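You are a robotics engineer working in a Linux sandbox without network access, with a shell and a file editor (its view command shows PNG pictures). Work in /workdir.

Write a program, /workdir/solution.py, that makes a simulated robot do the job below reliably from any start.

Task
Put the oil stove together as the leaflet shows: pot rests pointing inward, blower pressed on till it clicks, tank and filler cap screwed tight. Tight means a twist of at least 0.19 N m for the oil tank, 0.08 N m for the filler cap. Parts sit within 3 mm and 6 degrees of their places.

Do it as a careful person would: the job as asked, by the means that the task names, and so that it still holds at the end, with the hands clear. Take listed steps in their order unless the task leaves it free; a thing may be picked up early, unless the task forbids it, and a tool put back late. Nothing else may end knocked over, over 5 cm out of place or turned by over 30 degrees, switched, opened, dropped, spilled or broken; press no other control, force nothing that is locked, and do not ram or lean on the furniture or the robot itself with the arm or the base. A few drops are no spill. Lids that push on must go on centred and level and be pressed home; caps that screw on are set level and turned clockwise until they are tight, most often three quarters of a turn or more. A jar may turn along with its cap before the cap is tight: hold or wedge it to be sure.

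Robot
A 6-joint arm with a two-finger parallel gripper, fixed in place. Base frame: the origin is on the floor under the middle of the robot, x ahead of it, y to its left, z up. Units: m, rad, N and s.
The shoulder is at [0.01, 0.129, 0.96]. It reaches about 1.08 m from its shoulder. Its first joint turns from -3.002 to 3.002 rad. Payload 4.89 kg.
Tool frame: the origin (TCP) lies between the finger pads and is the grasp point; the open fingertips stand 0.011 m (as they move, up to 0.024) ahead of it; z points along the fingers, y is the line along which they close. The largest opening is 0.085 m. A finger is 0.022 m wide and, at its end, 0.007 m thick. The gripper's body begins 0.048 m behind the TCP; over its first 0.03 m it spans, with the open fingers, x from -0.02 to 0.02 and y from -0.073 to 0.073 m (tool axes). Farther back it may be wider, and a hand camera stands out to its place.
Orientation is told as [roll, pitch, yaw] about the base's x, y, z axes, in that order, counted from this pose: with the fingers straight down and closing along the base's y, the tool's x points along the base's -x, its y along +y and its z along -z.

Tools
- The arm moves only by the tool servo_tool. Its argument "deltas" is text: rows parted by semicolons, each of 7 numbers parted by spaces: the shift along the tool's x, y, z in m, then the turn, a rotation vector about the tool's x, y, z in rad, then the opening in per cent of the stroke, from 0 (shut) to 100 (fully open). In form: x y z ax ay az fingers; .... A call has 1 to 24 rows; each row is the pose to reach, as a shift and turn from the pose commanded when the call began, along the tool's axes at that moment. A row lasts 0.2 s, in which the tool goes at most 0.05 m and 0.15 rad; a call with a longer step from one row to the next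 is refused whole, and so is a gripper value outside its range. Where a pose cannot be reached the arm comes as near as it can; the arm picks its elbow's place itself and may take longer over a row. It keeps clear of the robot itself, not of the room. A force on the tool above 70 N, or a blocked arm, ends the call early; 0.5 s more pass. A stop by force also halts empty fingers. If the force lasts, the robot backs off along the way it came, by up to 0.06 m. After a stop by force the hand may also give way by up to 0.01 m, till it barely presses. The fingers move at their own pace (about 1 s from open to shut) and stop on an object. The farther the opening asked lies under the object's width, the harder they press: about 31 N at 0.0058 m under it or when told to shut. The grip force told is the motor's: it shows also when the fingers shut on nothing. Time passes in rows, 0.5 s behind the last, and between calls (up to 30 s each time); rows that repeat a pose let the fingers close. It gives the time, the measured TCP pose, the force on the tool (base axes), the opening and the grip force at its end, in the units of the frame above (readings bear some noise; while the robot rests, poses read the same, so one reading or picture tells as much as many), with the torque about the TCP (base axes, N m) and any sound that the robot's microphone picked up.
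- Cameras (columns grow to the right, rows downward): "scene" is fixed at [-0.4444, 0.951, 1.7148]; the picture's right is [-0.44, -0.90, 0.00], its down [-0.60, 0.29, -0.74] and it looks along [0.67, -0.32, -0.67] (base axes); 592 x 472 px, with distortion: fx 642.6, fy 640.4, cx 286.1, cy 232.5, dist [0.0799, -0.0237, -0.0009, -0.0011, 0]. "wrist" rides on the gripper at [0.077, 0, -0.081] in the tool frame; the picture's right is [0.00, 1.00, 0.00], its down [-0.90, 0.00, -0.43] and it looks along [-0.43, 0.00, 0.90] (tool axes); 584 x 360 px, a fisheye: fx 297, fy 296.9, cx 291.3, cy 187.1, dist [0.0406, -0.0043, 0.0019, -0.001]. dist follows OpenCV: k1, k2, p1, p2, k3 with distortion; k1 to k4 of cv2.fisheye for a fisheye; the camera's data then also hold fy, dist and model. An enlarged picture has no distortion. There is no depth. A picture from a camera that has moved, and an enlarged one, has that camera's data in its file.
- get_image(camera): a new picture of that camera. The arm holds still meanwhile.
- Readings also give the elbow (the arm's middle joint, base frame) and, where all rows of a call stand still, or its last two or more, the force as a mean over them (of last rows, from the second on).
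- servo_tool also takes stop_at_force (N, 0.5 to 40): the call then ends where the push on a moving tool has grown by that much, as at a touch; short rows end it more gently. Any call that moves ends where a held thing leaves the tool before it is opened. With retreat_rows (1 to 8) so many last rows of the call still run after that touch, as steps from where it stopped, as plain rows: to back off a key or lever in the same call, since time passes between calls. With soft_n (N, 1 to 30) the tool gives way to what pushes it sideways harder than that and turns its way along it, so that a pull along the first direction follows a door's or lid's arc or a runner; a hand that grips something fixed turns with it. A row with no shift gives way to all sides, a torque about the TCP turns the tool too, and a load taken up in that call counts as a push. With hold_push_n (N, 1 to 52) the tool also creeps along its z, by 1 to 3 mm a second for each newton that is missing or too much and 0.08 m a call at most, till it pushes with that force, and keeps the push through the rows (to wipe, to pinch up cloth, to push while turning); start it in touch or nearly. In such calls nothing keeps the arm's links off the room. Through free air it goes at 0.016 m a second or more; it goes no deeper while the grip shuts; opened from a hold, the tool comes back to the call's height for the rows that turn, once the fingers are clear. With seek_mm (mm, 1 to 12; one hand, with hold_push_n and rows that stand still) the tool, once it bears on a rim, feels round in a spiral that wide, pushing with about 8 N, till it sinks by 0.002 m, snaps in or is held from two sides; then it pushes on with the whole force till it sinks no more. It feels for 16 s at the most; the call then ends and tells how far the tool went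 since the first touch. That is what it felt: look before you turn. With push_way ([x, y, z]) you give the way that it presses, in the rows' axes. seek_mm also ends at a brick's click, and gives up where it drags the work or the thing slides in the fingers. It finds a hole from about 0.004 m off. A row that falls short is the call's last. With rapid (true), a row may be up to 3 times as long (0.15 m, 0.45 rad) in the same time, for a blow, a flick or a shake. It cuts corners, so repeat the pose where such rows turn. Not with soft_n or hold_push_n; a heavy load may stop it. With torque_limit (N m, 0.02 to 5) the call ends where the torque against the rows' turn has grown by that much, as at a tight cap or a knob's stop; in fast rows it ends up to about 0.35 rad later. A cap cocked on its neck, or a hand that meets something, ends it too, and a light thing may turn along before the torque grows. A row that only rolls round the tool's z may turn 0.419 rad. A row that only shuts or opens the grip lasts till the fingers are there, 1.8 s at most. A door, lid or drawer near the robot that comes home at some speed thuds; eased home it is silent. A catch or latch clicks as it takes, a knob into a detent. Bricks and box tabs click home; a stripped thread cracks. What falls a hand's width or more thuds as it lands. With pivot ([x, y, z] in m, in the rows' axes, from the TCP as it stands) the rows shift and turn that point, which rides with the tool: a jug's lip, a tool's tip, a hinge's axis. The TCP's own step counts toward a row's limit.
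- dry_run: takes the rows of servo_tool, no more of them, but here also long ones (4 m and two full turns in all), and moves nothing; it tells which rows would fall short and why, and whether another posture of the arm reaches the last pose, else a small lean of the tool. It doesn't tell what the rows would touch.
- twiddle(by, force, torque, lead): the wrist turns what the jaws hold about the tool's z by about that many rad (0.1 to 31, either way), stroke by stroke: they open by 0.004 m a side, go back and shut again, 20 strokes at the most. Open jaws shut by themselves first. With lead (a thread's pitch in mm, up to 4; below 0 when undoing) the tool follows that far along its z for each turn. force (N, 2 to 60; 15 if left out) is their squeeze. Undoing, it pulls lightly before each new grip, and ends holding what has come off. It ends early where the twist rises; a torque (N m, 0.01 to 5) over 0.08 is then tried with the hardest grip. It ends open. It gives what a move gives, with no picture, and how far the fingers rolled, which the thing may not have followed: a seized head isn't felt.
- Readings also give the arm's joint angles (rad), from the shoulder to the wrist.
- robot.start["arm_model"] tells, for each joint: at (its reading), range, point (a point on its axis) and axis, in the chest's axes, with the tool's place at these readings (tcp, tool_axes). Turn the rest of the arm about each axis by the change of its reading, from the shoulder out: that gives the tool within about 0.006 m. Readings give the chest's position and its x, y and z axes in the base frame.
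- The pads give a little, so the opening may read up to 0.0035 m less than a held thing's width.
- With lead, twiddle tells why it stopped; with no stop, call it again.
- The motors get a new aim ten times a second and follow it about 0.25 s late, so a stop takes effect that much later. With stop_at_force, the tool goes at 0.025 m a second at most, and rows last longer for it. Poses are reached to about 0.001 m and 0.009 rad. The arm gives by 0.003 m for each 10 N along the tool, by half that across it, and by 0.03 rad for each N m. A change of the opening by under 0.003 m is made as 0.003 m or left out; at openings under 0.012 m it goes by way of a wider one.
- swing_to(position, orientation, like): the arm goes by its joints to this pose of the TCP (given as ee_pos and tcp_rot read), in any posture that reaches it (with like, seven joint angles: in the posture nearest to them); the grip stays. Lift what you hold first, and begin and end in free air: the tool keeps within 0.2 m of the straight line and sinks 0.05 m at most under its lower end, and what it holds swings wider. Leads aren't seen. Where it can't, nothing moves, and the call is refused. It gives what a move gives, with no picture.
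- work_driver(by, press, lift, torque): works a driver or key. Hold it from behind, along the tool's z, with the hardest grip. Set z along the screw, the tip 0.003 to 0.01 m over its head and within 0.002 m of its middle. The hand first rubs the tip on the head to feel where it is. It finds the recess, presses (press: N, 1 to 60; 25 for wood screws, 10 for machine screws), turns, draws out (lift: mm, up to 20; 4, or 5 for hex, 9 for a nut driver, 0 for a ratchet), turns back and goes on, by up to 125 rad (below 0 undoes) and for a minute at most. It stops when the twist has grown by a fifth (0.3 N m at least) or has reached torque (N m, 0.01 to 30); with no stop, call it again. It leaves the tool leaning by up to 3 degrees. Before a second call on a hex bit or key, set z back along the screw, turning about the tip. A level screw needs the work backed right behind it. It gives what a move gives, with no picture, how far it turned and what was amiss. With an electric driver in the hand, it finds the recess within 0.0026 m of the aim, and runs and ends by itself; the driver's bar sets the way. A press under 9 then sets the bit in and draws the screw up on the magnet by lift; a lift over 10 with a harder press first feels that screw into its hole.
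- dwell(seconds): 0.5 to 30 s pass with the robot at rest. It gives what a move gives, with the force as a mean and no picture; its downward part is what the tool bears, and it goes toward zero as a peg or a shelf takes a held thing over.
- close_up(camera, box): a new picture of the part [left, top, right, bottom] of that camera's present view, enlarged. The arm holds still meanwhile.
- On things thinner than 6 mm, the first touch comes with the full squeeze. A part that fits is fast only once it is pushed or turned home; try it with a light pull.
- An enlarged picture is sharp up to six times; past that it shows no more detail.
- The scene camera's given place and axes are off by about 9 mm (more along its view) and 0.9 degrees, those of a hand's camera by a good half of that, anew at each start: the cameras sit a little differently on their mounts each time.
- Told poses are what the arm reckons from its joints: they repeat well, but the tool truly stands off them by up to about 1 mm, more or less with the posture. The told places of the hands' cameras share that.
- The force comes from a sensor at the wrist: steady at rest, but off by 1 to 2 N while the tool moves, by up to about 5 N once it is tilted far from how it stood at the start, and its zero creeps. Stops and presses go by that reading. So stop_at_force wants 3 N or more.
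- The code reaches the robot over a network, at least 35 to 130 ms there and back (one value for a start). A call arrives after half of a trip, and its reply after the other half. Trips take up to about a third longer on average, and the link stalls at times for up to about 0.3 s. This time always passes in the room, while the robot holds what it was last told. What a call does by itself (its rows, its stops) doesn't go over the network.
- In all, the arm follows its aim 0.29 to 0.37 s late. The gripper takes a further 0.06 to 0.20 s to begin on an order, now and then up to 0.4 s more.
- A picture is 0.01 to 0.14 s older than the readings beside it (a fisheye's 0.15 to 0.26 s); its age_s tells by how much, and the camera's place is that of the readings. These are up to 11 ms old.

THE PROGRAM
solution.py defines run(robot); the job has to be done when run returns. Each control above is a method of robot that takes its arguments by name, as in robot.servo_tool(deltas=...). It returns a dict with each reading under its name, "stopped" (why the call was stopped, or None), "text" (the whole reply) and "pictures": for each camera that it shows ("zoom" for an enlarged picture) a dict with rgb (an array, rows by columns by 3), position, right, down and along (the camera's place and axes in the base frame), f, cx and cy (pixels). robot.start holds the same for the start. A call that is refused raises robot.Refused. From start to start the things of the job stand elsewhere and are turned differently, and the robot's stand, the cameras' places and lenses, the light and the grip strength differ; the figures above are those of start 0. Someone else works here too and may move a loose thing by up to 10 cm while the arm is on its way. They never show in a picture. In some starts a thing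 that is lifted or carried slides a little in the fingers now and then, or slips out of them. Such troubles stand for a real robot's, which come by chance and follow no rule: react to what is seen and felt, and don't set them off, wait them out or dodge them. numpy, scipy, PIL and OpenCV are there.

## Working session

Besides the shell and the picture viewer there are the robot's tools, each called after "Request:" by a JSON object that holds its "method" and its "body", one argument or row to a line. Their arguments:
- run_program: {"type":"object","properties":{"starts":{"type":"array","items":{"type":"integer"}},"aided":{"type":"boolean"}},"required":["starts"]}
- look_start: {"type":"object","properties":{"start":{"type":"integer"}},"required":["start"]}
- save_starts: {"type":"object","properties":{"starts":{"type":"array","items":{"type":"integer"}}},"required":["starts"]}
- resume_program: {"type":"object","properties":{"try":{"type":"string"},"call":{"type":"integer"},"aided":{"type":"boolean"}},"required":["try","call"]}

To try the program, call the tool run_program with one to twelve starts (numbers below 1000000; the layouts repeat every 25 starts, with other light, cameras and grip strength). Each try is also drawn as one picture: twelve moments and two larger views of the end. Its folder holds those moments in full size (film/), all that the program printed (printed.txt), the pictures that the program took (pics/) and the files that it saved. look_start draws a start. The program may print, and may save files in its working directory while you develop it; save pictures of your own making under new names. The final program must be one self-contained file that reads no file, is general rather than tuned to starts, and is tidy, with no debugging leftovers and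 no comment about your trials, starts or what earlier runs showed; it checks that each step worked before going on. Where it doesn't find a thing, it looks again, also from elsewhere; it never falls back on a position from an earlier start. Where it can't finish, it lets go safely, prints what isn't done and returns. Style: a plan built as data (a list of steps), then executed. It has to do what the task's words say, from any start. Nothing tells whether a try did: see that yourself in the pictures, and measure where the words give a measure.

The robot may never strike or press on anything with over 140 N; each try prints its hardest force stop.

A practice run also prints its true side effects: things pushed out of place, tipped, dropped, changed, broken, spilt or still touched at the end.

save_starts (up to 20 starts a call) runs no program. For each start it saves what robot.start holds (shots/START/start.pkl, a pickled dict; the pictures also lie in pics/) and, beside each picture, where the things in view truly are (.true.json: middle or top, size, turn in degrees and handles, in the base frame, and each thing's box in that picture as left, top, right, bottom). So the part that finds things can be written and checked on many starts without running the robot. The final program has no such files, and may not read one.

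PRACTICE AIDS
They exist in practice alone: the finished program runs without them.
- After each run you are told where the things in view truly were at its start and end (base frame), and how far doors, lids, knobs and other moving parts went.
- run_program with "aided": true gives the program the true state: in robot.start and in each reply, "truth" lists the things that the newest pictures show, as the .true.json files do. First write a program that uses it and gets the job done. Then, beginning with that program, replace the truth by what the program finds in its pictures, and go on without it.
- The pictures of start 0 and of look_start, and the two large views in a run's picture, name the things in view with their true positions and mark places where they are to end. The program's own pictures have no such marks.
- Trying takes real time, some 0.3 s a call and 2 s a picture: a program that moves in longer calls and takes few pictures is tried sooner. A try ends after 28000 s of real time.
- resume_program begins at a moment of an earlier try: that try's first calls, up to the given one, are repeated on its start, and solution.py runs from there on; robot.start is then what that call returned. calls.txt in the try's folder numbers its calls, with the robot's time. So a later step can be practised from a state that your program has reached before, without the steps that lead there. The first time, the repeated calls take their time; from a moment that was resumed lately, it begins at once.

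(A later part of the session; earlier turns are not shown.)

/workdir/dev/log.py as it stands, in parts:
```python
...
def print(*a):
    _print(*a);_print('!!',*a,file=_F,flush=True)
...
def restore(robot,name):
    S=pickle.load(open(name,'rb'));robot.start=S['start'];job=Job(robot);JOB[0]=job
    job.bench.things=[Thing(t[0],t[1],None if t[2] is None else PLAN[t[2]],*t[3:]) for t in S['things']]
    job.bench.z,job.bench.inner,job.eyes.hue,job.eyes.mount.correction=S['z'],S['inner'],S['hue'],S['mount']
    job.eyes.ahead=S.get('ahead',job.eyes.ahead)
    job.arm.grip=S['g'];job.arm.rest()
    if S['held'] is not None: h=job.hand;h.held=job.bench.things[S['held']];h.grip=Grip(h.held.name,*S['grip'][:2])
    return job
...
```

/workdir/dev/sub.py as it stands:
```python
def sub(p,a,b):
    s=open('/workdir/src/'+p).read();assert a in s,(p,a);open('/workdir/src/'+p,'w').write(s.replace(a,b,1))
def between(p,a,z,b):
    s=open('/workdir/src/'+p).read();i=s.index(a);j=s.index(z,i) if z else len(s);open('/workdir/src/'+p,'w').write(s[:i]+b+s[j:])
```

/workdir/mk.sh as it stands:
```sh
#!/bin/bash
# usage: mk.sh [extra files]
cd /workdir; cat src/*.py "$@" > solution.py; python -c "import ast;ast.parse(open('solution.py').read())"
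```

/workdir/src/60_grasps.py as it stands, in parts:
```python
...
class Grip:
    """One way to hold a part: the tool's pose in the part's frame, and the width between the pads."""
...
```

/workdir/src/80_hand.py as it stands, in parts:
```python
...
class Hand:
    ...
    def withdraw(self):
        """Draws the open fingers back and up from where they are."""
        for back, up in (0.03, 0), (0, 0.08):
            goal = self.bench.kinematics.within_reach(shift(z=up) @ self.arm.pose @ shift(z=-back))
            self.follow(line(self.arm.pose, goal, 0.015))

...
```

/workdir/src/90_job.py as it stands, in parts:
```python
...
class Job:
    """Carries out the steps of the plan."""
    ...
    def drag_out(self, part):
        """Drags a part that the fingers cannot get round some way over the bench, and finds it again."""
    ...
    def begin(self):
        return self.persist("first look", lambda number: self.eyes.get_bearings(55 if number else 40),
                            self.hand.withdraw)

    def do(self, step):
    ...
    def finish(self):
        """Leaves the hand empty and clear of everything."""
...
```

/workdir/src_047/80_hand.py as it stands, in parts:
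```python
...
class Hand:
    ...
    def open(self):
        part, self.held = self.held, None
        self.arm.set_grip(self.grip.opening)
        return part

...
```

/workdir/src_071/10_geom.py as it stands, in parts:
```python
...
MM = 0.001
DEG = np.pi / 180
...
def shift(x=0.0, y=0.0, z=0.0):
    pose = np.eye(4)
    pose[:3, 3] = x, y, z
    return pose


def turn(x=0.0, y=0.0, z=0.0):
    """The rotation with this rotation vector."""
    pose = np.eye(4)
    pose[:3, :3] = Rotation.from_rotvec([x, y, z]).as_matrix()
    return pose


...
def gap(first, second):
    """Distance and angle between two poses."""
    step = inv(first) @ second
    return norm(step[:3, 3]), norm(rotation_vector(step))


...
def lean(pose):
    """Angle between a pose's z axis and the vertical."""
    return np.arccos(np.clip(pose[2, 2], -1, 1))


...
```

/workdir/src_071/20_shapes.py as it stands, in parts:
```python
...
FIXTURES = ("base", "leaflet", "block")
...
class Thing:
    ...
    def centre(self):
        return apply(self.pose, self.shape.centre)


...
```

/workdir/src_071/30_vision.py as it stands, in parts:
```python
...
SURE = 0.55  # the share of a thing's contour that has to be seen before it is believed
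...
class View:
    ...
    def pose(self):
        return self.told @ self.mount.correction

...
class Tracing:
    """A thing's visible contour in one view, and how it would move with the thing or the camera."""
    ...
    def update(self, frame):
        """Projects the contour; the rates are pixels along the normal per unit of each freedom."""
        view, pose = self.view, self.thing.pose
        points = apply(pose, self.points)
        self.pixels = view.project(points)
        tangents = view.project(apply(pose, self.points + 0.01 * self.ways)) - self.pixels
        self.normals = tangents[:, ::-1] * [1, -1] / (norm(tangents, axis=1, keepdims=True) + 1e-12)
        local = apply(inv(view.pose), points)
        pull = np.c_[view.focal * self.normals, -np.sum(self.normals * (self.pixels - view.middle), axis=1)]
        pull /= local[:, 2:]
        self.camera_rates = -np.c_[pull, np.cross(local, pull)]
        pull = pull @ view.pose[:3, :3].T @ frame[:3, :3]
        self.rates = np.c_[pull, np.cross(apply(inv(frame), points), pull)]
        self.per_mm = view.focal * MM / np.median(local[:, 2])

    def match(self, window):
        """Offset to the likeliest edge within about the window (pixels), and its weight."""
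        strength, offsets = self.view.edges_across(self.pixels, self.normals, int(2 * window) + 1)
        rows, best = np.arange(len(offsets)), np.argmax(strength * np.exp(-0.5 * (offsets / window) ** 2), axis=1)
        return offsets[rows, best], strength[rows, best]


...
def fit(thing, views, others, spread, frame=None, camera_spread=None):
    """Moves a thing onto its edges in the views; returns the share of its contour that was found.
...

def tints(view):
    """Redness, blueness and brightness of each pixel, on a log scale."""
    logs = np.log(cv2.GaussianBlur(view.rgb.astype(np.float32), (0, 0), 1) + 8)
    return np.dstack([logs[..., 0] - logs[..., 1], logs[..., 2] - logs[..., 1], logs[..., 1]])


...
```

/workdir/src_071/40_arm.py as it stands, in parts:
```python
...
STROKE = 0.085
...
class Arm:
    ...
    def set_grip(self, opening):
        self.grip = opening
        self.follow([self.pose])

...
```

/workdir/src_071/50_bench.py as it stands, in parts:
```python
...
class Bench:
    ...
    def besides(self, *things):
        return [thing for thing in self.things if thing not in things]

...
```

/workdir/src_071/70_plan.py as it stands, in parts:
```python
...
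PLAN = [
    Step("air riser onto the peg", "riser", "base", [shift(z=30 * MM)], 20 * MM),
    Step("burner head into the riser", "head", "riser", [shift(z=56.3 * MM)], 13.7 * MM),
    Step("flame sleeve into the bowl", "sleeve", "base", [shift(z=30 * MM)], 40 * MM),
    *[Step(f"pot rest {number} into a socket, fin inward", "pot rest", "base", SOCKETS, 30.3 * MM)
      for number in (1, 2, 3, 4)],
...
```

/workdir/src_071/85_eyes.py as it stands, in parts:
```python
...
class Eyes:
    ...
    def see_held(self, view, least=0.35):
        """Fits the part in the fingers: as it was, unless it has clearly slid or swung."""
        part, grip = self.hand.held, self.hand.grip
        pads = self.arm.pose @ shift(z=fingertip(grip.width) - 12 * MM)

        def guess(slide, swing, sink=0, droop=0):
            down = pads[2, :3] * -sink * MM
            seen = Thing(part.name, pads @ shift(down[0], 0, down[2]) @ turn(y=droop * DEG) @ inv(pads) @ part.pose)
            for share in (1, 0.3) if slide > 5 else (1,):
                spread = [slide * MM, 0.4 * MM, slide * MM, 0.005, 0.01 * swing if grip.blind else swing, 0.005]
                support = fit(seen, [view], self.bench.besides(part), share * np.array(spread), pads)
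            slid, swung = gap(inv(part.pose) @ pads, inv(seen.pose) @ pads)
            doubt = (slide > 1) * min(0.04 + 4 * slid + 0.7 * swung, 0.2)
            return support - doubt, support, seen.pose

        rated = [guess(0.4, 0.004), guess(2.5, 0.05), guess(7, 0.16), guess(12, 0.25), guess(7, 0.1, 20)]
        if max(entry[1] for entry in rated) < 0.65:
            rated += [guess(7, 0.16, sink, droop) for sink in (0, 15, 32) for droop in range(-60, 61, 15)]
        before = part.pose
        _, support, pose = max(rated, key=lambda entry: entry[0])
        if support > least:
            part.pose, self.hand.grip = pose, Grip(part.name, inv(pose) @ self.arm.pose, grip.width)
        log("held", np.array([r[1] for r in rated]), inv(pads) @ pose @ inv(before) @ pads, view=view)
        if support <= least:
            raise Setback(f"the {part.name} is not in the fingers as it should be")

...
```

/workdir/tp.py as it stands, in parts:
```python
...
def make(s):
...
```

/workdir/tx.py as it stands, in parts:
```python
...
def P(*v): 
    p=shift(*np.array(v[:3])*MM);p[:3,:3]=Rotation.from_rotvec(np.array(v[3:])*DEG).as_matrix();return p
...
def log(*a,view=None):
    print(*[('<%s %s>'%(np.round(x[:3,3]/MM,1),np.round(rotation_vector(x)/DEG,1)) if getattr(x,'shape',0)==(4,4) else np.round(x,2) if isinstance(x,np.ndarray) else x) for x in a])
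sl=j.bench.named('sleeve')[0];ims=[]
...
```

View /workdir/v/far2.png

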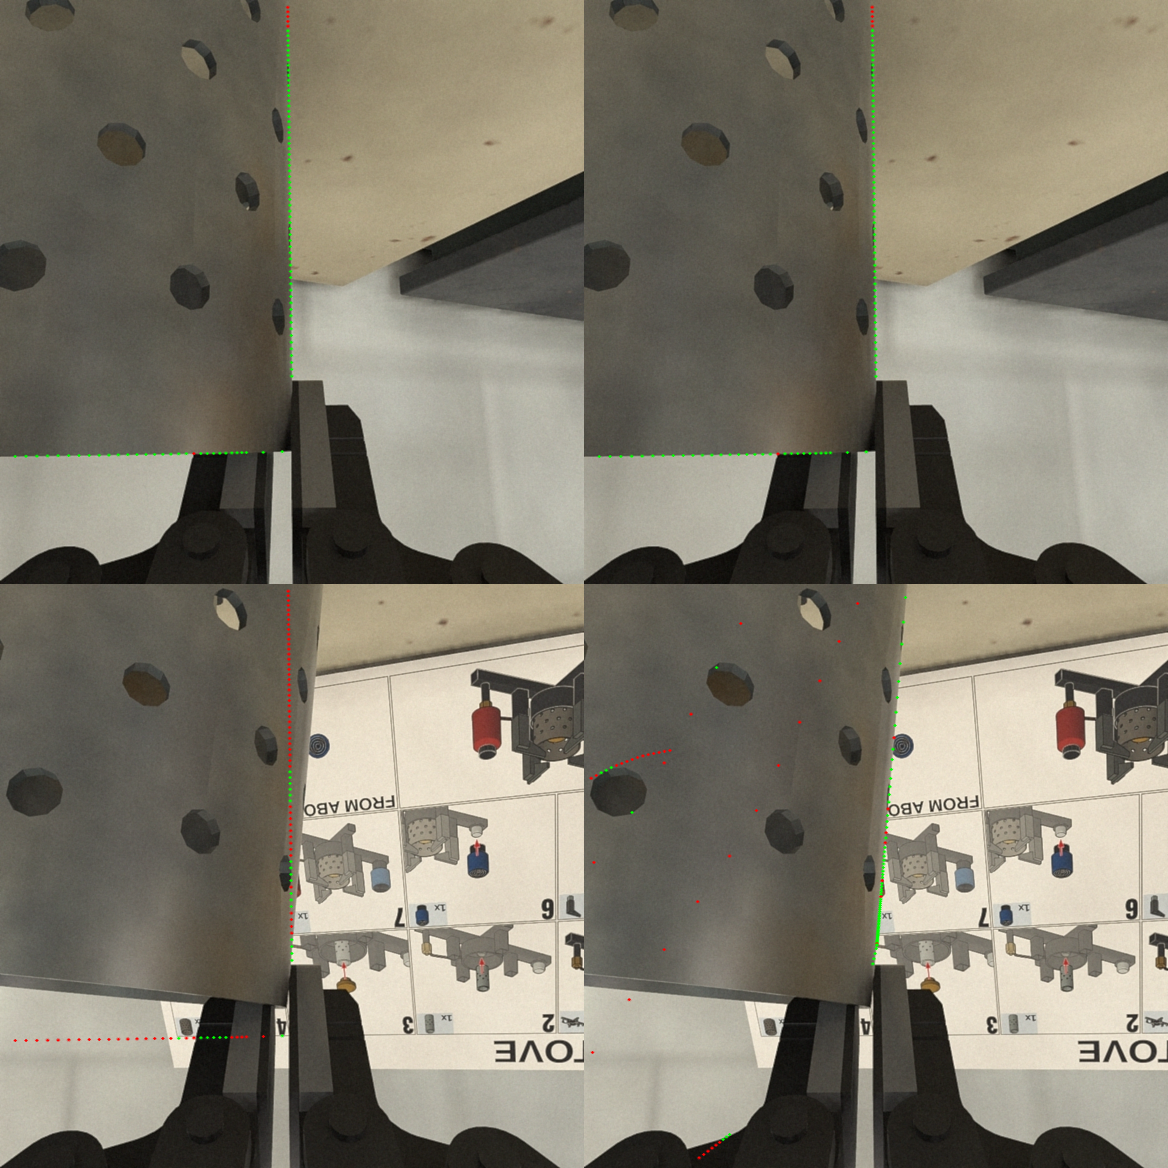

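```bash
cd /workdir; grep -n -A12 "^def support_of" src/30_vision.py; cat > patch.py <<'E'
from sub import *
sub('30_vision.py','''        self.normals = tangents[:, ::-1] * [1, -1] / (norm(tangents, axis=1, keepdims=True) + 1e-12)
''','''        self.normals = tangents[:, ::-1] * [1, -1] / (norm(tangents, axis=1, keepdims=True) + 1e-12)
        self.lengths = norm(tangents, axis=1) / norm(self.ways, axis=1) + 1e-12
''')
sub('30_vision.py','''def tints(view):''','''def length_found(thing, view, others):
    """The share of a thing's contour that lies on edges, counted by its length in the picture."""
    tracing = Tracing(thing, view, others, 500)
    if len(tracing.points) < 12:
        return 0.0
    tracing.update(np.eye(4))
    offsets, strength = tracing.match(2.0)
    return np.average(np.minimum(1, 2 * strength) * (abs(offsets) < 3), weights=tracing.lengths)


def tints(view):''')
between('85_eyes.py','        def guess(slide, swing','        if max(entry[1] for entry in rated) < 0.65','''        def guess(slide, swing, sink=0, droop=0, sag=0.005):
            down, others = pads[2, :3] * -sink * MM, self.bench.besides(part)
            seen = Thing(part.name, pads @ shift(down[0], 0, down[2]) @ turn(y=droop * DEG) @ inv(pads) @ part.pose)
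            for share in (1, 0.3) if slide > 5 else (1,):
                spread = [slide * MM, 0.4 * MM, slide * MM, sag, 0.01 * swing if grip.blind else swing, sag]
                support = fit(seen, [view], others, share * np.array(spread), pads)
            slid, swung = gap(inv(part.pose) @ pads, inv(seen.pose) @ pads)
            if slide > 5:
                log("by length", support, length_found(seen, view, others)) if support > 0.6 else None
                support = min(support, length_found(seen, view, others) + 0.15)
            doubt = (slide > 1) * min(0.04 + 4 * slid + 0.7 * swung, 0.2)
            return support - doubt, support, seen.pose

        rated = [guess(0.4, 0.004), guess(2.5, 0.05), guess(7, 0.16), guess(12, 0.25), guess(7, 0.1, 20)]
        if max(entry[1] for entry in rated) < 0.65 and grip.width < 0.01:
            rated += [guess(2.5, 0.05, sag=0.05), guess(6, 0.1, sag=0.1)]
''')
E
PYTHONPATH=dev:$PYTHONPATH python patch.py; python tx.py; cat dev/final.py
```

```text
360:def support_of(thing, views, others):
361-    """How well the views bear out that a thing is about where it is thought to be."""
362-    return fit(Thing(thing.name, thing.pose), views, others, on_bench(2 * MM, thing.name, 1 * MM))
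363-
364-
365-def lookalikes(thing, fin_ways=12):
366-    """The poses that a thing on the bench is easily taken to have: turned about the bulk of it."""
367-    pivot = shift(*apply(thing.pose, thing.shape.hub))
368-    count = fin_ways if thing.name == "pot rest" and lean(thing.pose) < 0.1 else 1 if thing.name == "leaflet" else 2
369-    return [pivot @ turn(z=yaw) @ inv(pivot) @ thing.pose for yaw in headings(thing.name, thing.pose, count)]
370-
371-
372-def is_reversed(cap, view):
by length 0.7651398777961731 0.9828925471165717
by length 0.7651676535606384 0.9831286931571904
by length 0.7814902663230896 0.9774274861183478
held [0.77 0.77 0.77 0.77 0.78] <[-0.  0. -0.] [-0.  0.  0.]>
97
by length 0.8981481194496155 0.923567150614522
held [0.27 0.34 0.35 0.42 0.34 0.98 0.9 ] <[ 4.3 -1.   3.3] [-4.7  0.9  3.1]>
219
# builds the clean solution.py from src/
import glob,re,ast,builtins,collections
s=''.join(open(f).read() for f in sorted(glob.glob('/workdir/src/*.py')))
s=re.sub(r'^ *log\(.*\n','',s,flags=re.M)
for a,b in [('; JOB[0] = job',''),('        self.text = reply["text"]\n',''),('        before = part.pose\n        _, support, pose','        _, support, pose')]:
    assert s.count(a)==1,a
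    s=s.replace(a,b)
s=re.sub(r'\n{4,}','\n\n\n',s)
s=re.sub(r'([^\n])\n\n(# -{10})',r'\1\n\n\n\2',s)
open('/workdir/solution.py','w').write(s)
t=ast.parse(s)
for i,l in enumerate(s.split('\n'),1):
    if len(l)>120 or l!=l.rstrip() or re.search(r'(?<!np\.)\b(log|tail|clock|save|JOB|truth|pickle)\b\(?|(?<![.\w])open\(',l): print('check',i,l)
# unused locals, arguments, functions, attributes, globals
for f in ast.walk(t):
    if isinstance(f,ast.FunctionDef):
        st={n.id for n in ast.walk(f) if isinstance(n,ast.Name) and isinstance(n.ctx,ast.Store)}|{a.arg for a in f.args.args}
        ld={n.id for n in ast.walk(f) if isinstance(n,ast.Name) and isinstance(n.ctx,ast.Load)}
        if st-ld-{'_','self'}: print('unused in',f.name,st-ld-{'_','self'})
loads={n.id for n in ast.walk(t) if isinstance(n,ast.Name) and isinstance(n.ctx,ast.Load)}|{n.attr for n in ast.walk(t) if isinstance(n,ast.Attribute) and isinstance(n.ctx,ast.Load)}
defs={n.name for n in ast.walk(t) if isinstance(n,(ast.FunctionDef,ast.ClassDef))}|{n.attr for n in ast.walk(t) if isinstance(n,ast.Attribute) and isinstance(n.ctx,ast.Store)}|{n.id for b in t.body if isinstance(b,ast.Assign) for n in ast.walk(b) if isinstance(n,ast.Name) and isinstance(n.ctx,ast.Store)}|{(a.asname or a.name) for b in t.body if isinstance(b,(ast.Import,ast.ImportFrom)) for a in b.names}
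print('never used',defs-loads)
names={n.id for n in ast.walk(t) if isinstance(n,ast.Name) and isinstance(n.ctx,ast.Store)}|{a.arg for n in ast.walk(t) if isinstance(n,ast.arguments) for a in n.args+[x for x in (n.vararg,n.kwarg) if x]}|{n.name for n in ast.walk(t) if isinstance(n,ast.ExceptHandler)}
print('undefined',{n.id for n in ast.walk(t) if isinstance(n,ast.Name)}-names-defs-set(dir(builtins)))
print(len(s.split('\n')),'lines')
```

View /workdir/v/far2.png

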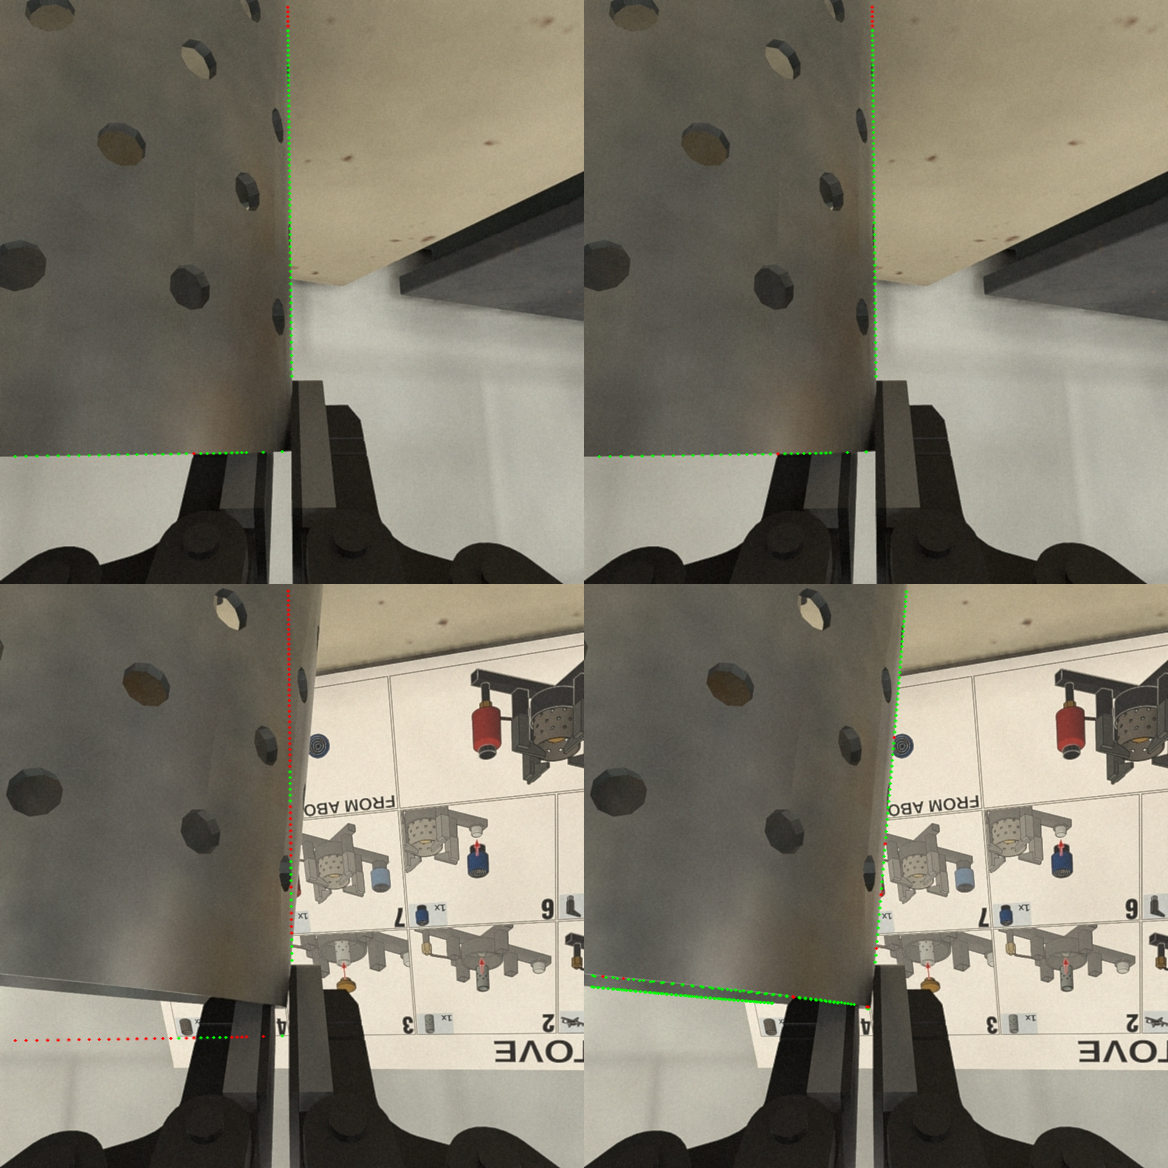

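```bash
cd /workdir; cat >> tx.py <<'E'
print('--- wide search alone')
j.hand.grip=Grip('sleeve',P(-7.8,43.2,116.4,0,130.3,0),.0101);sl.pose=j.arm.pose@inv(j.hand.grip.tool)
try: j.eyes.see_held(v)
except Setback as e: print(e)
E
python tx.py | tail -5; cat > dev/x_far.py <<'E'

def run(robot):
    job=restore(robot,'/workdir/runs/073_start14101/far.pkl');job.unchecked=set()
    job.hand.withdraw();job.arm.set_grip(STROKE)
    job.do(PLAN[2]);job.finish()
E
./mk.sh dev/log.py dev/x_far.py
```

```text
held [0.27 0.34 0.35 0.42 0.34 0.98 0.9 ] <[ 4.3 -1.   3.3] [-4.7  0.9  3.1]>
219
--- wide search alone
by length 0.6924954652786255 0.8507491717271985
held [0.27 0.34 0.38 0.45 0.34 0.2  0.16 0.29 0.33 0.38 0.23 0.21 0.25 0.31 0.24 0.15 0.35 0.37 0.38 0.37 0.37 0.51 0.23 0.16 0.15 0.19 0.34 0.31 0.35 0.38 0.36 0.69] <[22.5  0.9 18.5] [ 0.4 92.   0.6]>
```

Request:
{"method": "resume_program", "body": {
  "try": "071_start14101",
  "call": 199
}}

```text
start 14101: the program ran to its end; ended at 498 s after 47 calls; force stops 0; side effects: none; picture: runs/074_start14101/film.png
truly, at the start (base frame, m): stove base middle [0.609, 0.552, 0.791], turned -48.0 degrees; air riser middle [0.415, 0.491, 0.775], turned -145.0 degrees; brass burner head middle [0.509, 0.788, 0.753], turned -41.0 degrees; flame sleeve middle [0.43, 0.974, 0.794], turned 11.0 degrees; pot rest middle [0.943, 0.544, 0.795], turned 122.0 degrees; pot rest middle [0.871, 0.435, 0.795], turned 133.0 degrees; pot rest middle [0.864, 0.327, 0.795], turned -29.0 degrees; pot rest middle [0.637, 0.275, 0.795], turned 15.0 degrees; battery blower middle [0.348, 0.779, 0.767], turned 87.0 degrees; oil tank middle [0.254, 0.672, 0.768], turned -98.0 degrees; filler cap middle [0.587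, 0.324, 0.747], turned 113.0 degrees
truly, at the end (base frame, m): stove base middle [0.609, 0.552, 0.791], turned -48.0 degrees; air riser middle [0.608, 0.551, 0.807], turned -148.0 degrees; brass burner head middle [0.608, 0.551, 0.842], turned 51.0 degrees; flame sleeve middle [0.61, 0.552, 0.826], turned -44.0 degrees; pot rest middle [0.624, 0.398, 0.795], turned 121.0 degrees; pot rest middle [0.871, 0.435, 0.795], turned 133.0 degrees; pot rest middle [0.864, 0.327, 0.795], turned -29.0 degrees; pot rest middle [0.637, 0.275, 0.795], turned 15.0 degrees; battery blower middle [0.348, 0.779, 0.767], turned 87.0 degrees; oil tank middle [0.254, 0.672, 0.768], turned -98.0 degrees; filler cap middle [0.587, 0.324, 0.747], turned 113.0 degrees; leaflet middle [0.728, 0.84, 0.873], turned -34.0 degrees
```

```bash
cd /workdir; grep -v '^confirm' runs/074_start14101/log.txt | cut -c1-170; python - <<'E'
import glob,re
for f in sorted(glob.glob('/workdir/runs/0[4-7]*/log.txt')):
    L=open(f).read().split('\n');cur=''
    for i,l in enumerate(L):
        if l.startswith('=='): cur=l[3:16]
        m=re.match(r'held \[(.*?)\] <(.*?)>',l)
        if m:
            v=[float(x) for x in m[1].split()]
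            if len(v)>7: print(f.split('/')[3],cur,'near %.2f wide %.2f'%(max(v[:5]),max(v[5:])),m[2])
E
```

```text
== flame sleeve into the bowl : 421.3
move True <487.9 997.6 740.4 mm 0.0 0.0 73.9 deg> <-25.7 38.3 114.6 mm 0.0 130.0 0.0 deg> <610.0 551.2 772.5 mm -0.0 -0.1 42.3 deg>
loose 0.9599 1 <0.2 0.1 0.5 mm -0.0 0.0 -1.4 deg> #1
gripped 0.0047 0.005
way up [0 0 3]
by length 0.8047 0.9529
by length 0.8096 0.9754
by length 0.8032 0.9522
held [0.792 0.773 0.805 0.81 0.803] <0.9 -0.6 0.8 mm -0.1 -0.4 0.1 deg> #2
replanned True <-7.8 42.9 116.0 mm -0.0 130.4 -0.1 deg> <610.0 551.2 772.5 mm -0.0 -0.1 42.3 deg>
way in [0 0 0]
by length 0.9413 0.9774
held [0.319 0.387 0.365 0.412 0.34 0.977 0.941] <3.6 -1.3 2.5 mm -4.0 1.8 2.1 deg> #3
carrier [0 0 0] 0 <-0.0 -0.0 0.0 mm 0.0 -0.0 0.0 deg> #4
by length 0.9758 0.9842
by length 0.9716 0.9877
by length 0.8019 0.9725
held [0.969 0.968 0.976 0.972 0.802] <0.0 -0.2 0.0 mm -0.2 0.0 0.3 deg> #5
carrier [0.508 0.5 0.517] 64 <0.0 -0.3 0.6 mm 0.0 0.0 0.0 deg> #6
inserted <0.2 0.2 39.7 mm 0.2 0.1 -0.1 deg> [0.1 -2.8 -3.6]
by length 0.825 0.9715
by length 0.825 0.9712
by length 0.815 0.9622
held [0.98 0.833 0.825 0.825 0.815] <0.1 0.1 0.1 mm -0.1 0.1 0.2 deg> #7
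pushed <1.4 1.0 39.3 mm 0.4 -0.4 0.1 deg> [1.48 -0.23 6.15] 
by length 0.9802 0.9663
by length 0.9907 0.9876
by length 0.8226 0.9771
held [0.832 0.833 0.98 0.991 0.823] <1.3 -0.3 -1.6 mm -0.5 0.1 0.6 deg> #8
carrier [0.717 0.717 0.717] 88 <0.1 -0.4 0.2 mm 0.0 0.0 0.0 deg> #9
by length 0.9866 0.993
by length 0.9719 0.9828
by length 0.8318 0.9683
held [0.817 0.839 0.987 0.972 0.832] <0.0 0.2 0.6 mm -0.1 -0.1 0.2 deg> #10
carrier [0.542 0.542 0.542] 66 <-0.0 -0.1 -0.1 mm 0.0 0.0 0.0 deg> #11
inserted <-0.0 -0.0 2.7 mm -0.2 0.0 0.2 deg> [-0.4 -2.3 -3.5]
carrier [0.835 0.824 0.826] 129 <-0.1 0.4 -0.4 mm -0.0 -0.0 0.0 deg> #12
seated sleeve [0.915 0.895] <1.2 -0.0 -0.2 mm 0.1 0.0 0.1 deg> #13
040_start99 pot rest 4 in near 0.00 wide 0.23 1.5 -0.1 -11.0 mm -0.0 51.1 -0.1 deg
040_start99 pot rest 4 in near 0.00 wide 0.24 4.2 0.3 -4.0 mm -0.1 46.6 0.1 deg
040_start99 pot rest 4 in near 0.15 wide 0.26 -0.6 0.7 -0.6 mm -0.1 -0.1 0.0 deg
040_start99 pot rest 4 in near 0.22 wide 0.14 -0.7 -0.4 -0.4 mm -0.1 -0.2 -0.1 deg
043_start116 blower presse near 0.32 wide 0.37 5.3 0.2 0.0 mm 0.1 0.7 -0.1 deg
073_start14101 flame sleeve  near 0.39 wide 0.94 14.6 -0.7 6.2 mm 0.8 94.5 0.3 deg
073_start14101 flame sleeve  near 0.27 wide 0.20 0.1 -0.4 0.0 mm 0.2 -0.0 0.1 deg
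073_start14101 flame sleeve  near 0.16 wide 0.34 0.2 1.3 0.2 mm -0.2 -0.1 0.3 deg
```

```bash
cd /workdir; cp src_071/30_vision.py src/30_vision.py; cat > patch.py <<'E'
from sub import *
between('85_eyes.py','            if slide > 5:\n                log("by','            doubt = (slide','''            if droop and (support < SURE or seen.centre[2] > part.centre[2] + 30 * MM):
                support = 0.0  # a wide swing is believed only if it is plain to see, and not upward
''')
sub('85_eyes.py','down, others = pads[2, :3] * -sink * MM, self.bench.besides(part)','down = pads[2, :3] * -sink * MM')
sub('85_eyes.py','support = fit(seen, [view], others, share * np.array(spread), pads)','support = fit(seen, [view], self.bench.besides(part), share * np.array(spread), pads)')
sub('85_eyes.py','unless it has clearly slid or swung."""','unless it has clearly slid, swung or sagged."""')
E
PYTHONPATH=dev:$PYTHONPATH python patch.py; python tx.py; cat > dev/x_drag.py <<'E'

def run(robot):
    job=Job(robot);JOB[0]=job;job.begin()
    o=job.bench.kinematics.origin
    far=lambda:max([t for t in job.bench.things if t.name not in FIXTURES and t.name!='sleeve'],key=lambda t:norm(t.centre[:2]-o[:2]))
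    name=far().name
    for k in range(2):
        p=far();print(p.name,p.centre,lean(p.pose),norm(p.centre[:2]-o[:2]))
        try: job.drag_out(p)
        except Setback as e: print(e);job.hand.withdraw();job.arm.set_grip(STROKE)
    p=far();print(p.name,p.centre,lean(p.pose),norm(p.centre[:2]-o[:2]))
E
./mk.sh dev/log.py dev/x_drag.py
```

```text
held [0.77 0.77 0.77 0.77 0.78] <[-0.  0. -0.] [-0.  0.  0.]>
97
held [0.27 0.34 0.35 0.42 0.34 0.98 0.9 ] <[ 4.3 -1.   3.3] [-4.7  0.9  3.1]>
219
--- wide search alone
held [0.27 0.34 0.38 0.45 0.34 0.   0.   0.   0.   0.38 0.   0.   0.   0.   0.   0.   0.   0.   0.38 0.   0.   0.   0.   0.   0.   0.   0.   0.31 0.   0.   0.   0.69] <[22.5  0.9 18.5] [ 0.4 92.   0.6]>
```

Request:
{"method": "run_program", "body": {
  "starts": [12,11]
}}

```text
start 12: the program ran to its end; ended at 179 s after 81 calls; force stops 0; side effects: none; picture: runs/075_start12/film.png
truly, at the start (base frame, m): stove base middle [0.72, -0.326, 0.791], turned -133.0 degrees; air riser middle [0.826, -0.032, 0.775], turned 147.0 degrees; brass burner head middle [0.674, -0.132, 0.753], turned 175.0 degrees; flame sleeve middle [0.904, -0.109, 0.794], turned -56.0 degrees; pot rest middle [0.52, -0.753, 0.795], turned 100.0 degrees; pot rest middle [0.34, -0.572, 0.795], turned 0.0 degrees; pot rest middle [0.363, -0.396, 0.795], turned -177.0 degrees; pot rest middle [0.587, -0.566, 0.795], turned 140.0 degrees; battery blower middle [0.869, 0.085, 0.767], turned -34.0 degrees; oil tank middle [1.104, -0.246, 0.768], turned 27.0 degrees; filler cap middle [0.489, -0.306, 0.747], turned -132.0 degrees; pot rest block middle [0.451, -0.535, 0.758], turned -45.0 degrees
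truly, at the end (base frame, m): stove base middle [0.72, -0.326, 0.791], turned -133.0 degrees; air riser middle [0.826, -0.032, 0.775], turned 147.0 degrees; brass burner head middle [0.674, -0.132, 0.753], turned 175.0 degrees; flame sleeve middle [0.904, -0.109, 0.794], turned -56.0 degrees; pot rest middle [0.52, -0.753, 0.795], turned 100.0 degrees; pot rest middle [0.34, -0.572, 0.795], turned 0.0 degrees; pot rest middle [0.363, -0.396, 0.795], turned -177.0 degrees; pot rest middle [0.587, -0.566, 0.795], turned 140.0 degrees; battery blower middle [0.869, 0.085, 0.767], turned -34.0 degrees; oil tank middle [1.073, -0.276, 0.767], turned 123.0 degrees; filler cap middle [0.489, -0.306, 0.747], turned -132.0 degrees; leaflet middle [0.922, -0.512, 0.873], turned -125.0 degrees
tank [ 1.10409449 -0.24610374  0.76716014] 1.572282637329333 1.0728273037113207
tank [ 1.09318124 -0.26143438  0.76670663] 1.572409901521375 1.065866015972423
tank [ 1.07311589 -0.27509975  0.76679768] 1.572111732220362 1.0499244445793086

start 11: the program ran to its end; ended at 200 s after 90 calls; force stops 0; side effects: none; picture: runs/075_start11/film.png
truly, at the start (base frame, m): stove base middle [0.681, 0.567, 0.791], turned -44.0 degrees; air riser middle [0.437, 0.742, 0.775], turned -95.0 degrees; brass burner head middle [0.353, 0.744, 0.753], turned -122.0 degrees; flame sleeve middle [0.499, 0.81, 0.794], turned 123.0 degrees; pot rest middle [0.849, 0.17, 0.795], turned 97.0 degrees; pot rest middle [0.663, 0.331, 0.795], turned 6.0 degrees; pot rest middle [0.705, 0.273, 0.795], turned 56.0 degrees; pot rest middle [0.959, 0.562, 0.795], turned 65.0 degrees; battery blower middle [0.503, 0.501, 0.767], turned 142.0 degrees; oil tank middle [0.343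, 0.628, 0.768], turned -144.0 degrees; filler cap middle [0.908, 0.259, 0.747], turned -95.0 degrees
truly, at the end (base frame, m): stove base middle [0.681, 0.567, 0.791], turned -44.0 degrees; air riser middle [0.437, 0.742, 0.775], turned -95.0 degrees; brass burner head middle [0.353, 0.744, 0.753], turned -122.0 degrees; flame sleeve middle [0.499, 0.81, 0.794], turned 123.0 degrees; pot rest middle [0.849, 0.17, 0.795], turned 97.0 degrees; pot rest middle [0.663, 0.331, 0.795], turned 6.0 degrees; pot rest middle [0.705, 0.273, 0.795], turned 56.0 degrees; pot rest middle [0.87, 0.586, 0.752], turned 71.0 degrees; battery blower middle [0.503, 0.501, 0.767], turned 142.0 degrees; oil tank middle [0.343, 0.628, 0.768], turned -144.0 degrees; filler cap middle [0.908, 0.259, 0.747], turned -95.0 degrees; leaflet middle [0.802, 0.859, 0.873], turned -43.0 degrees; pot rest block middle [0.853, 0.344, 0.758], turned 45.0 degrees
pot rest [0.95875983 0.56164406 0.79352717] 0.0006989346793078047 1.059785770702835
pot rest [0.89927947 0.58184541 0.75188435] 1.5705553369217429 1.0212162533722633
pot rest [0.86942895 0.58541416 0.75215527] 1.570348353694409 0.9989195061881414
```

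```bash
cd /workdir; sed -i 's/part.centre\[2\] + 30 \* MM/part.centre[2] + 15 * MM/' src/85_eyes.py; python tx.py | tail -1; cat > ty.py <<'E'
exec(open('/workdir/tp.py').read().split("if __name__")[0])
TRIES=2
for s in map(int,sys.argv[1:]):
    j=make(s);t0=time.time();ok=[j.do(st) for st in PLAN[:3]]
    print(s,all(ok),' '.join(j.txt),j.rows,'%.0fs'%(time.time()-t0),flush=True)
E
export OMP_NUM_THREADS=1 OPENBLAS_NUM_THREADS=1; python ty.py $(seq 0 2 24) > o1.txt & python ty.py $(seq 1 2 24) > o2.txt; wait; sort -n o1.txt o2.txt; python dev/final.py; diff final_071.py solution.py
```

```text
held [0.27 0.34 0.38 0.45 0.34 0.   0.   0.   0.   0.38 0.   0.   0.   0.   0.   0.   0.   0.   0.38 0.   0.   0.   0.   0.   0.   0.   0.   0.31 0.   0.   0.   0.  ] <[3.3 0.7 2.4] [-0.3 -2.5  0.3]>
0 True ri0>0| he0>0| sl30>30| 381 20s
1 True po40>40, ri0>0| he0>0| sl30>30| 498 19s
2 True ri0>0| he0>0| sl0>0| 361 16s
3 True ri0>0| he0>0| sl0>0| 364 14s
4 True ri10>10| he0>0| sl0>0| 390 12s
5 True ri0>0| he0>0| sl0>0| 379 12s
6 True ri0>0| he10>10| sl0>0| 372 20s
7 True ri10>10| he0>0| sl10>10| 395 12s
8 True ri0>0| he0>0| sl0>0| 385 10s
9 True ri0>0| he0>0| sl0>0| 354 15s
10 True ri0>0| he0>0| sl0>0| 364 15s
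11 True ri0>0| he0>0| sl0>0| 367 12s
12 True ta41>33, ri0>0| he0>0| sl0>0| 502 25s
13 True ri0>0| he0>0| sl30>30| 390 12s
14 True ri10>10| he0>0| sl0>0| 365 14s
15 True ri20>20| he0>0| sl10>10| 402 10s
16 True ri0>0| he0>0| sl0>0| 371 16s
17 True ri10>10| he0>0| sl0>0| 397 11s
18 True ri0>0| he0>0| sl0>0| 382 14s
19 True ri0>0| he0>0| sl0>0| 374 16s
20 True ri0>0| he0>0| sl0>0| 396 11s
21 True ri0>0| he20>20| sl0>0| 350 15s
22 True ri10>10| he0>0| sl30>30| 379 11s
23 True ri0>0| he0>0| sl0>0| 380 12s
24 True ri0>0| he0>0| sl0>0| 367 15s
check 521     """Redness, blueness and brightness of each pixel, on a log scale."""
never used {'__init__', 'run'}
undefined set()
2089 lines
1119a1120
>         self.shut = self  # the way in which the part lies once the fingers have shut
1135a1137,1148
> def slanting_pinches():
>     """Pinches across the sleeve's rim short of its widest place; as they shut, they pull the sleeve round."""
>     found, rim = [], np.array([0, 42.3 * MM, 0])
>     for degrees, way in itertools.product((15, -15, 25, -25), BOTH_WAYS):
>         place = apply(turn(z=degrees * DEG), rim)
>         for grip in grips("sleeve", 30, [(108, 13), (108, 9)], [shift(*place) @ way]):
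>             if grip.tool[0, 2] * place[0] < 0:
>                 grip.shut = Grip("sleeve", shift(*rim - place) @ grip.tool, 5 * MM)
>                 found.append(grip)
>     return found
> 
> 
1140,1142c1153,1155
<     "sleeve": (grips("sleeve", 2.4, [(94, 12)], [way @ shift(y=43.5 * MM) for way in BOTH_WAYS])
<                + grips("sleeve", 2.4, [(96, 7)], [way @ shift(y=43.5 * MM) for way in BOTH_WAYS], 0.4)
<                + grips("sleeve", 5, [(108, 13)], [way @ shift(y=42.3 * MM) for way in BOTH_WAYS], 0.7)),
---
>     "sleeve": (grips("sleeve", 2.4, [(94, 12)], [shift(y=43.5 * MM) @ way for way in BOTH_WAYS])
>                + grips("sleeve", 2.4, [(96, 7)], [shift(y=43.5 * MM) @ way for way in BOTH_WAYS], 0.4)
>                + grips("sleeve", 5, [(108, 13)], [shift(y=42.3 * MM) @ way for way in BOTH_WAYS], 0.7)),
1149a1163
> LAST_RESORTS = {"sleeve": slanting_pinches()}
1199c1213
<     def takes(self, part, pose):
---
>     def takes(self, part, pose, choice=GRIPS):
1204c1218
<         for grip in GRIPS[part.name]:
---
>         for grip in choice.get(part.name, ()):
1283,1284c1297,1298
<         for yaw, spin, outward in itertools.product(np.arange(16) * np.pi / 8, (0, np.pi), (0, 20 * DEG)):
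<             facing = self.kinematics.facing(top)
---
>         facing, tips = self.kinematics.facing(top), np.c_[square(1) * [11, 7], np.zeros(4)] * MM
>         for yaw, spin, outward in itertools.product(np.arange(16) * np.pi / 8, (0, np.pi), np.arange(4) * 20 * DEG):
1286c1300,1301
<             touch = facing @ turn(y=-outward) @ turn(z=yaw + spin) @ FINGERS_DOWN @ shift(z=-fingertip(0))
---
>             touch = facing @ turn(y=-outward) @ turn(z=yaw + spin) @ FINGERS_DOWN
>             touch = shift(z=top[2] - apply(touch, tips)[:, 2].min()) @ touch @ shift(z=-fingertip(0))
1422c1437
<         self.held, self.grip = part, grip
---
>         self.held, self.grip = part, grip.shut
1697c1712
<         """Fits the part in the fingers: as it was, unless it has clearly slid or swung."""
---
>         """Fits the part in the fingers: as it was, unless it has clearly slid, swung or sagged."""
1701c1716
<         def guess(slide, swing, sink=0, droop=0):
---
>         def guess(slide, swing, sink=0, droop=0, sag=0.005):
1705c1720
<                 spread = [slide * MM, 0.4 * MM, slide * MM, 0.005, 0.01 * swing if grip.blind else swing, 0.005]
---
>                 spread = [slide * MM, 0.4 * MM, slide * MM, sag, 0.01 * swing if grip.blind else swing, sag]
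1707a1723,1724
>             if droop and (support < SURE or seen.centre[2] > part.centre[2] + 15 * MM):
>                 support = 0.0  # a wide swing is believed only if it is plain to see, and not upward
1711a1729,1730
>         if max(entry[1] for entry in rated) < 0.65 and grip.width < 0.01:
>             rated += [guess(2.5, 0.05, sag=0.05), guess(6, 0.1, sag=0.1)]
1938c1957,1958
<             under, takes = self.seat_under(part, step), self.planner.takes(part, part.pose)
---
>             under = self.seat_under(part, step)
>             takes = self.planner.takes(part, part.pose) or self.planner.takes(part, part.pose, LAST_RESORTS)
```

```bash
cd /workdir; cp solution.py final_076.py; rm -rf src_076; cp -r src src_076
```

```text
(no output)
```

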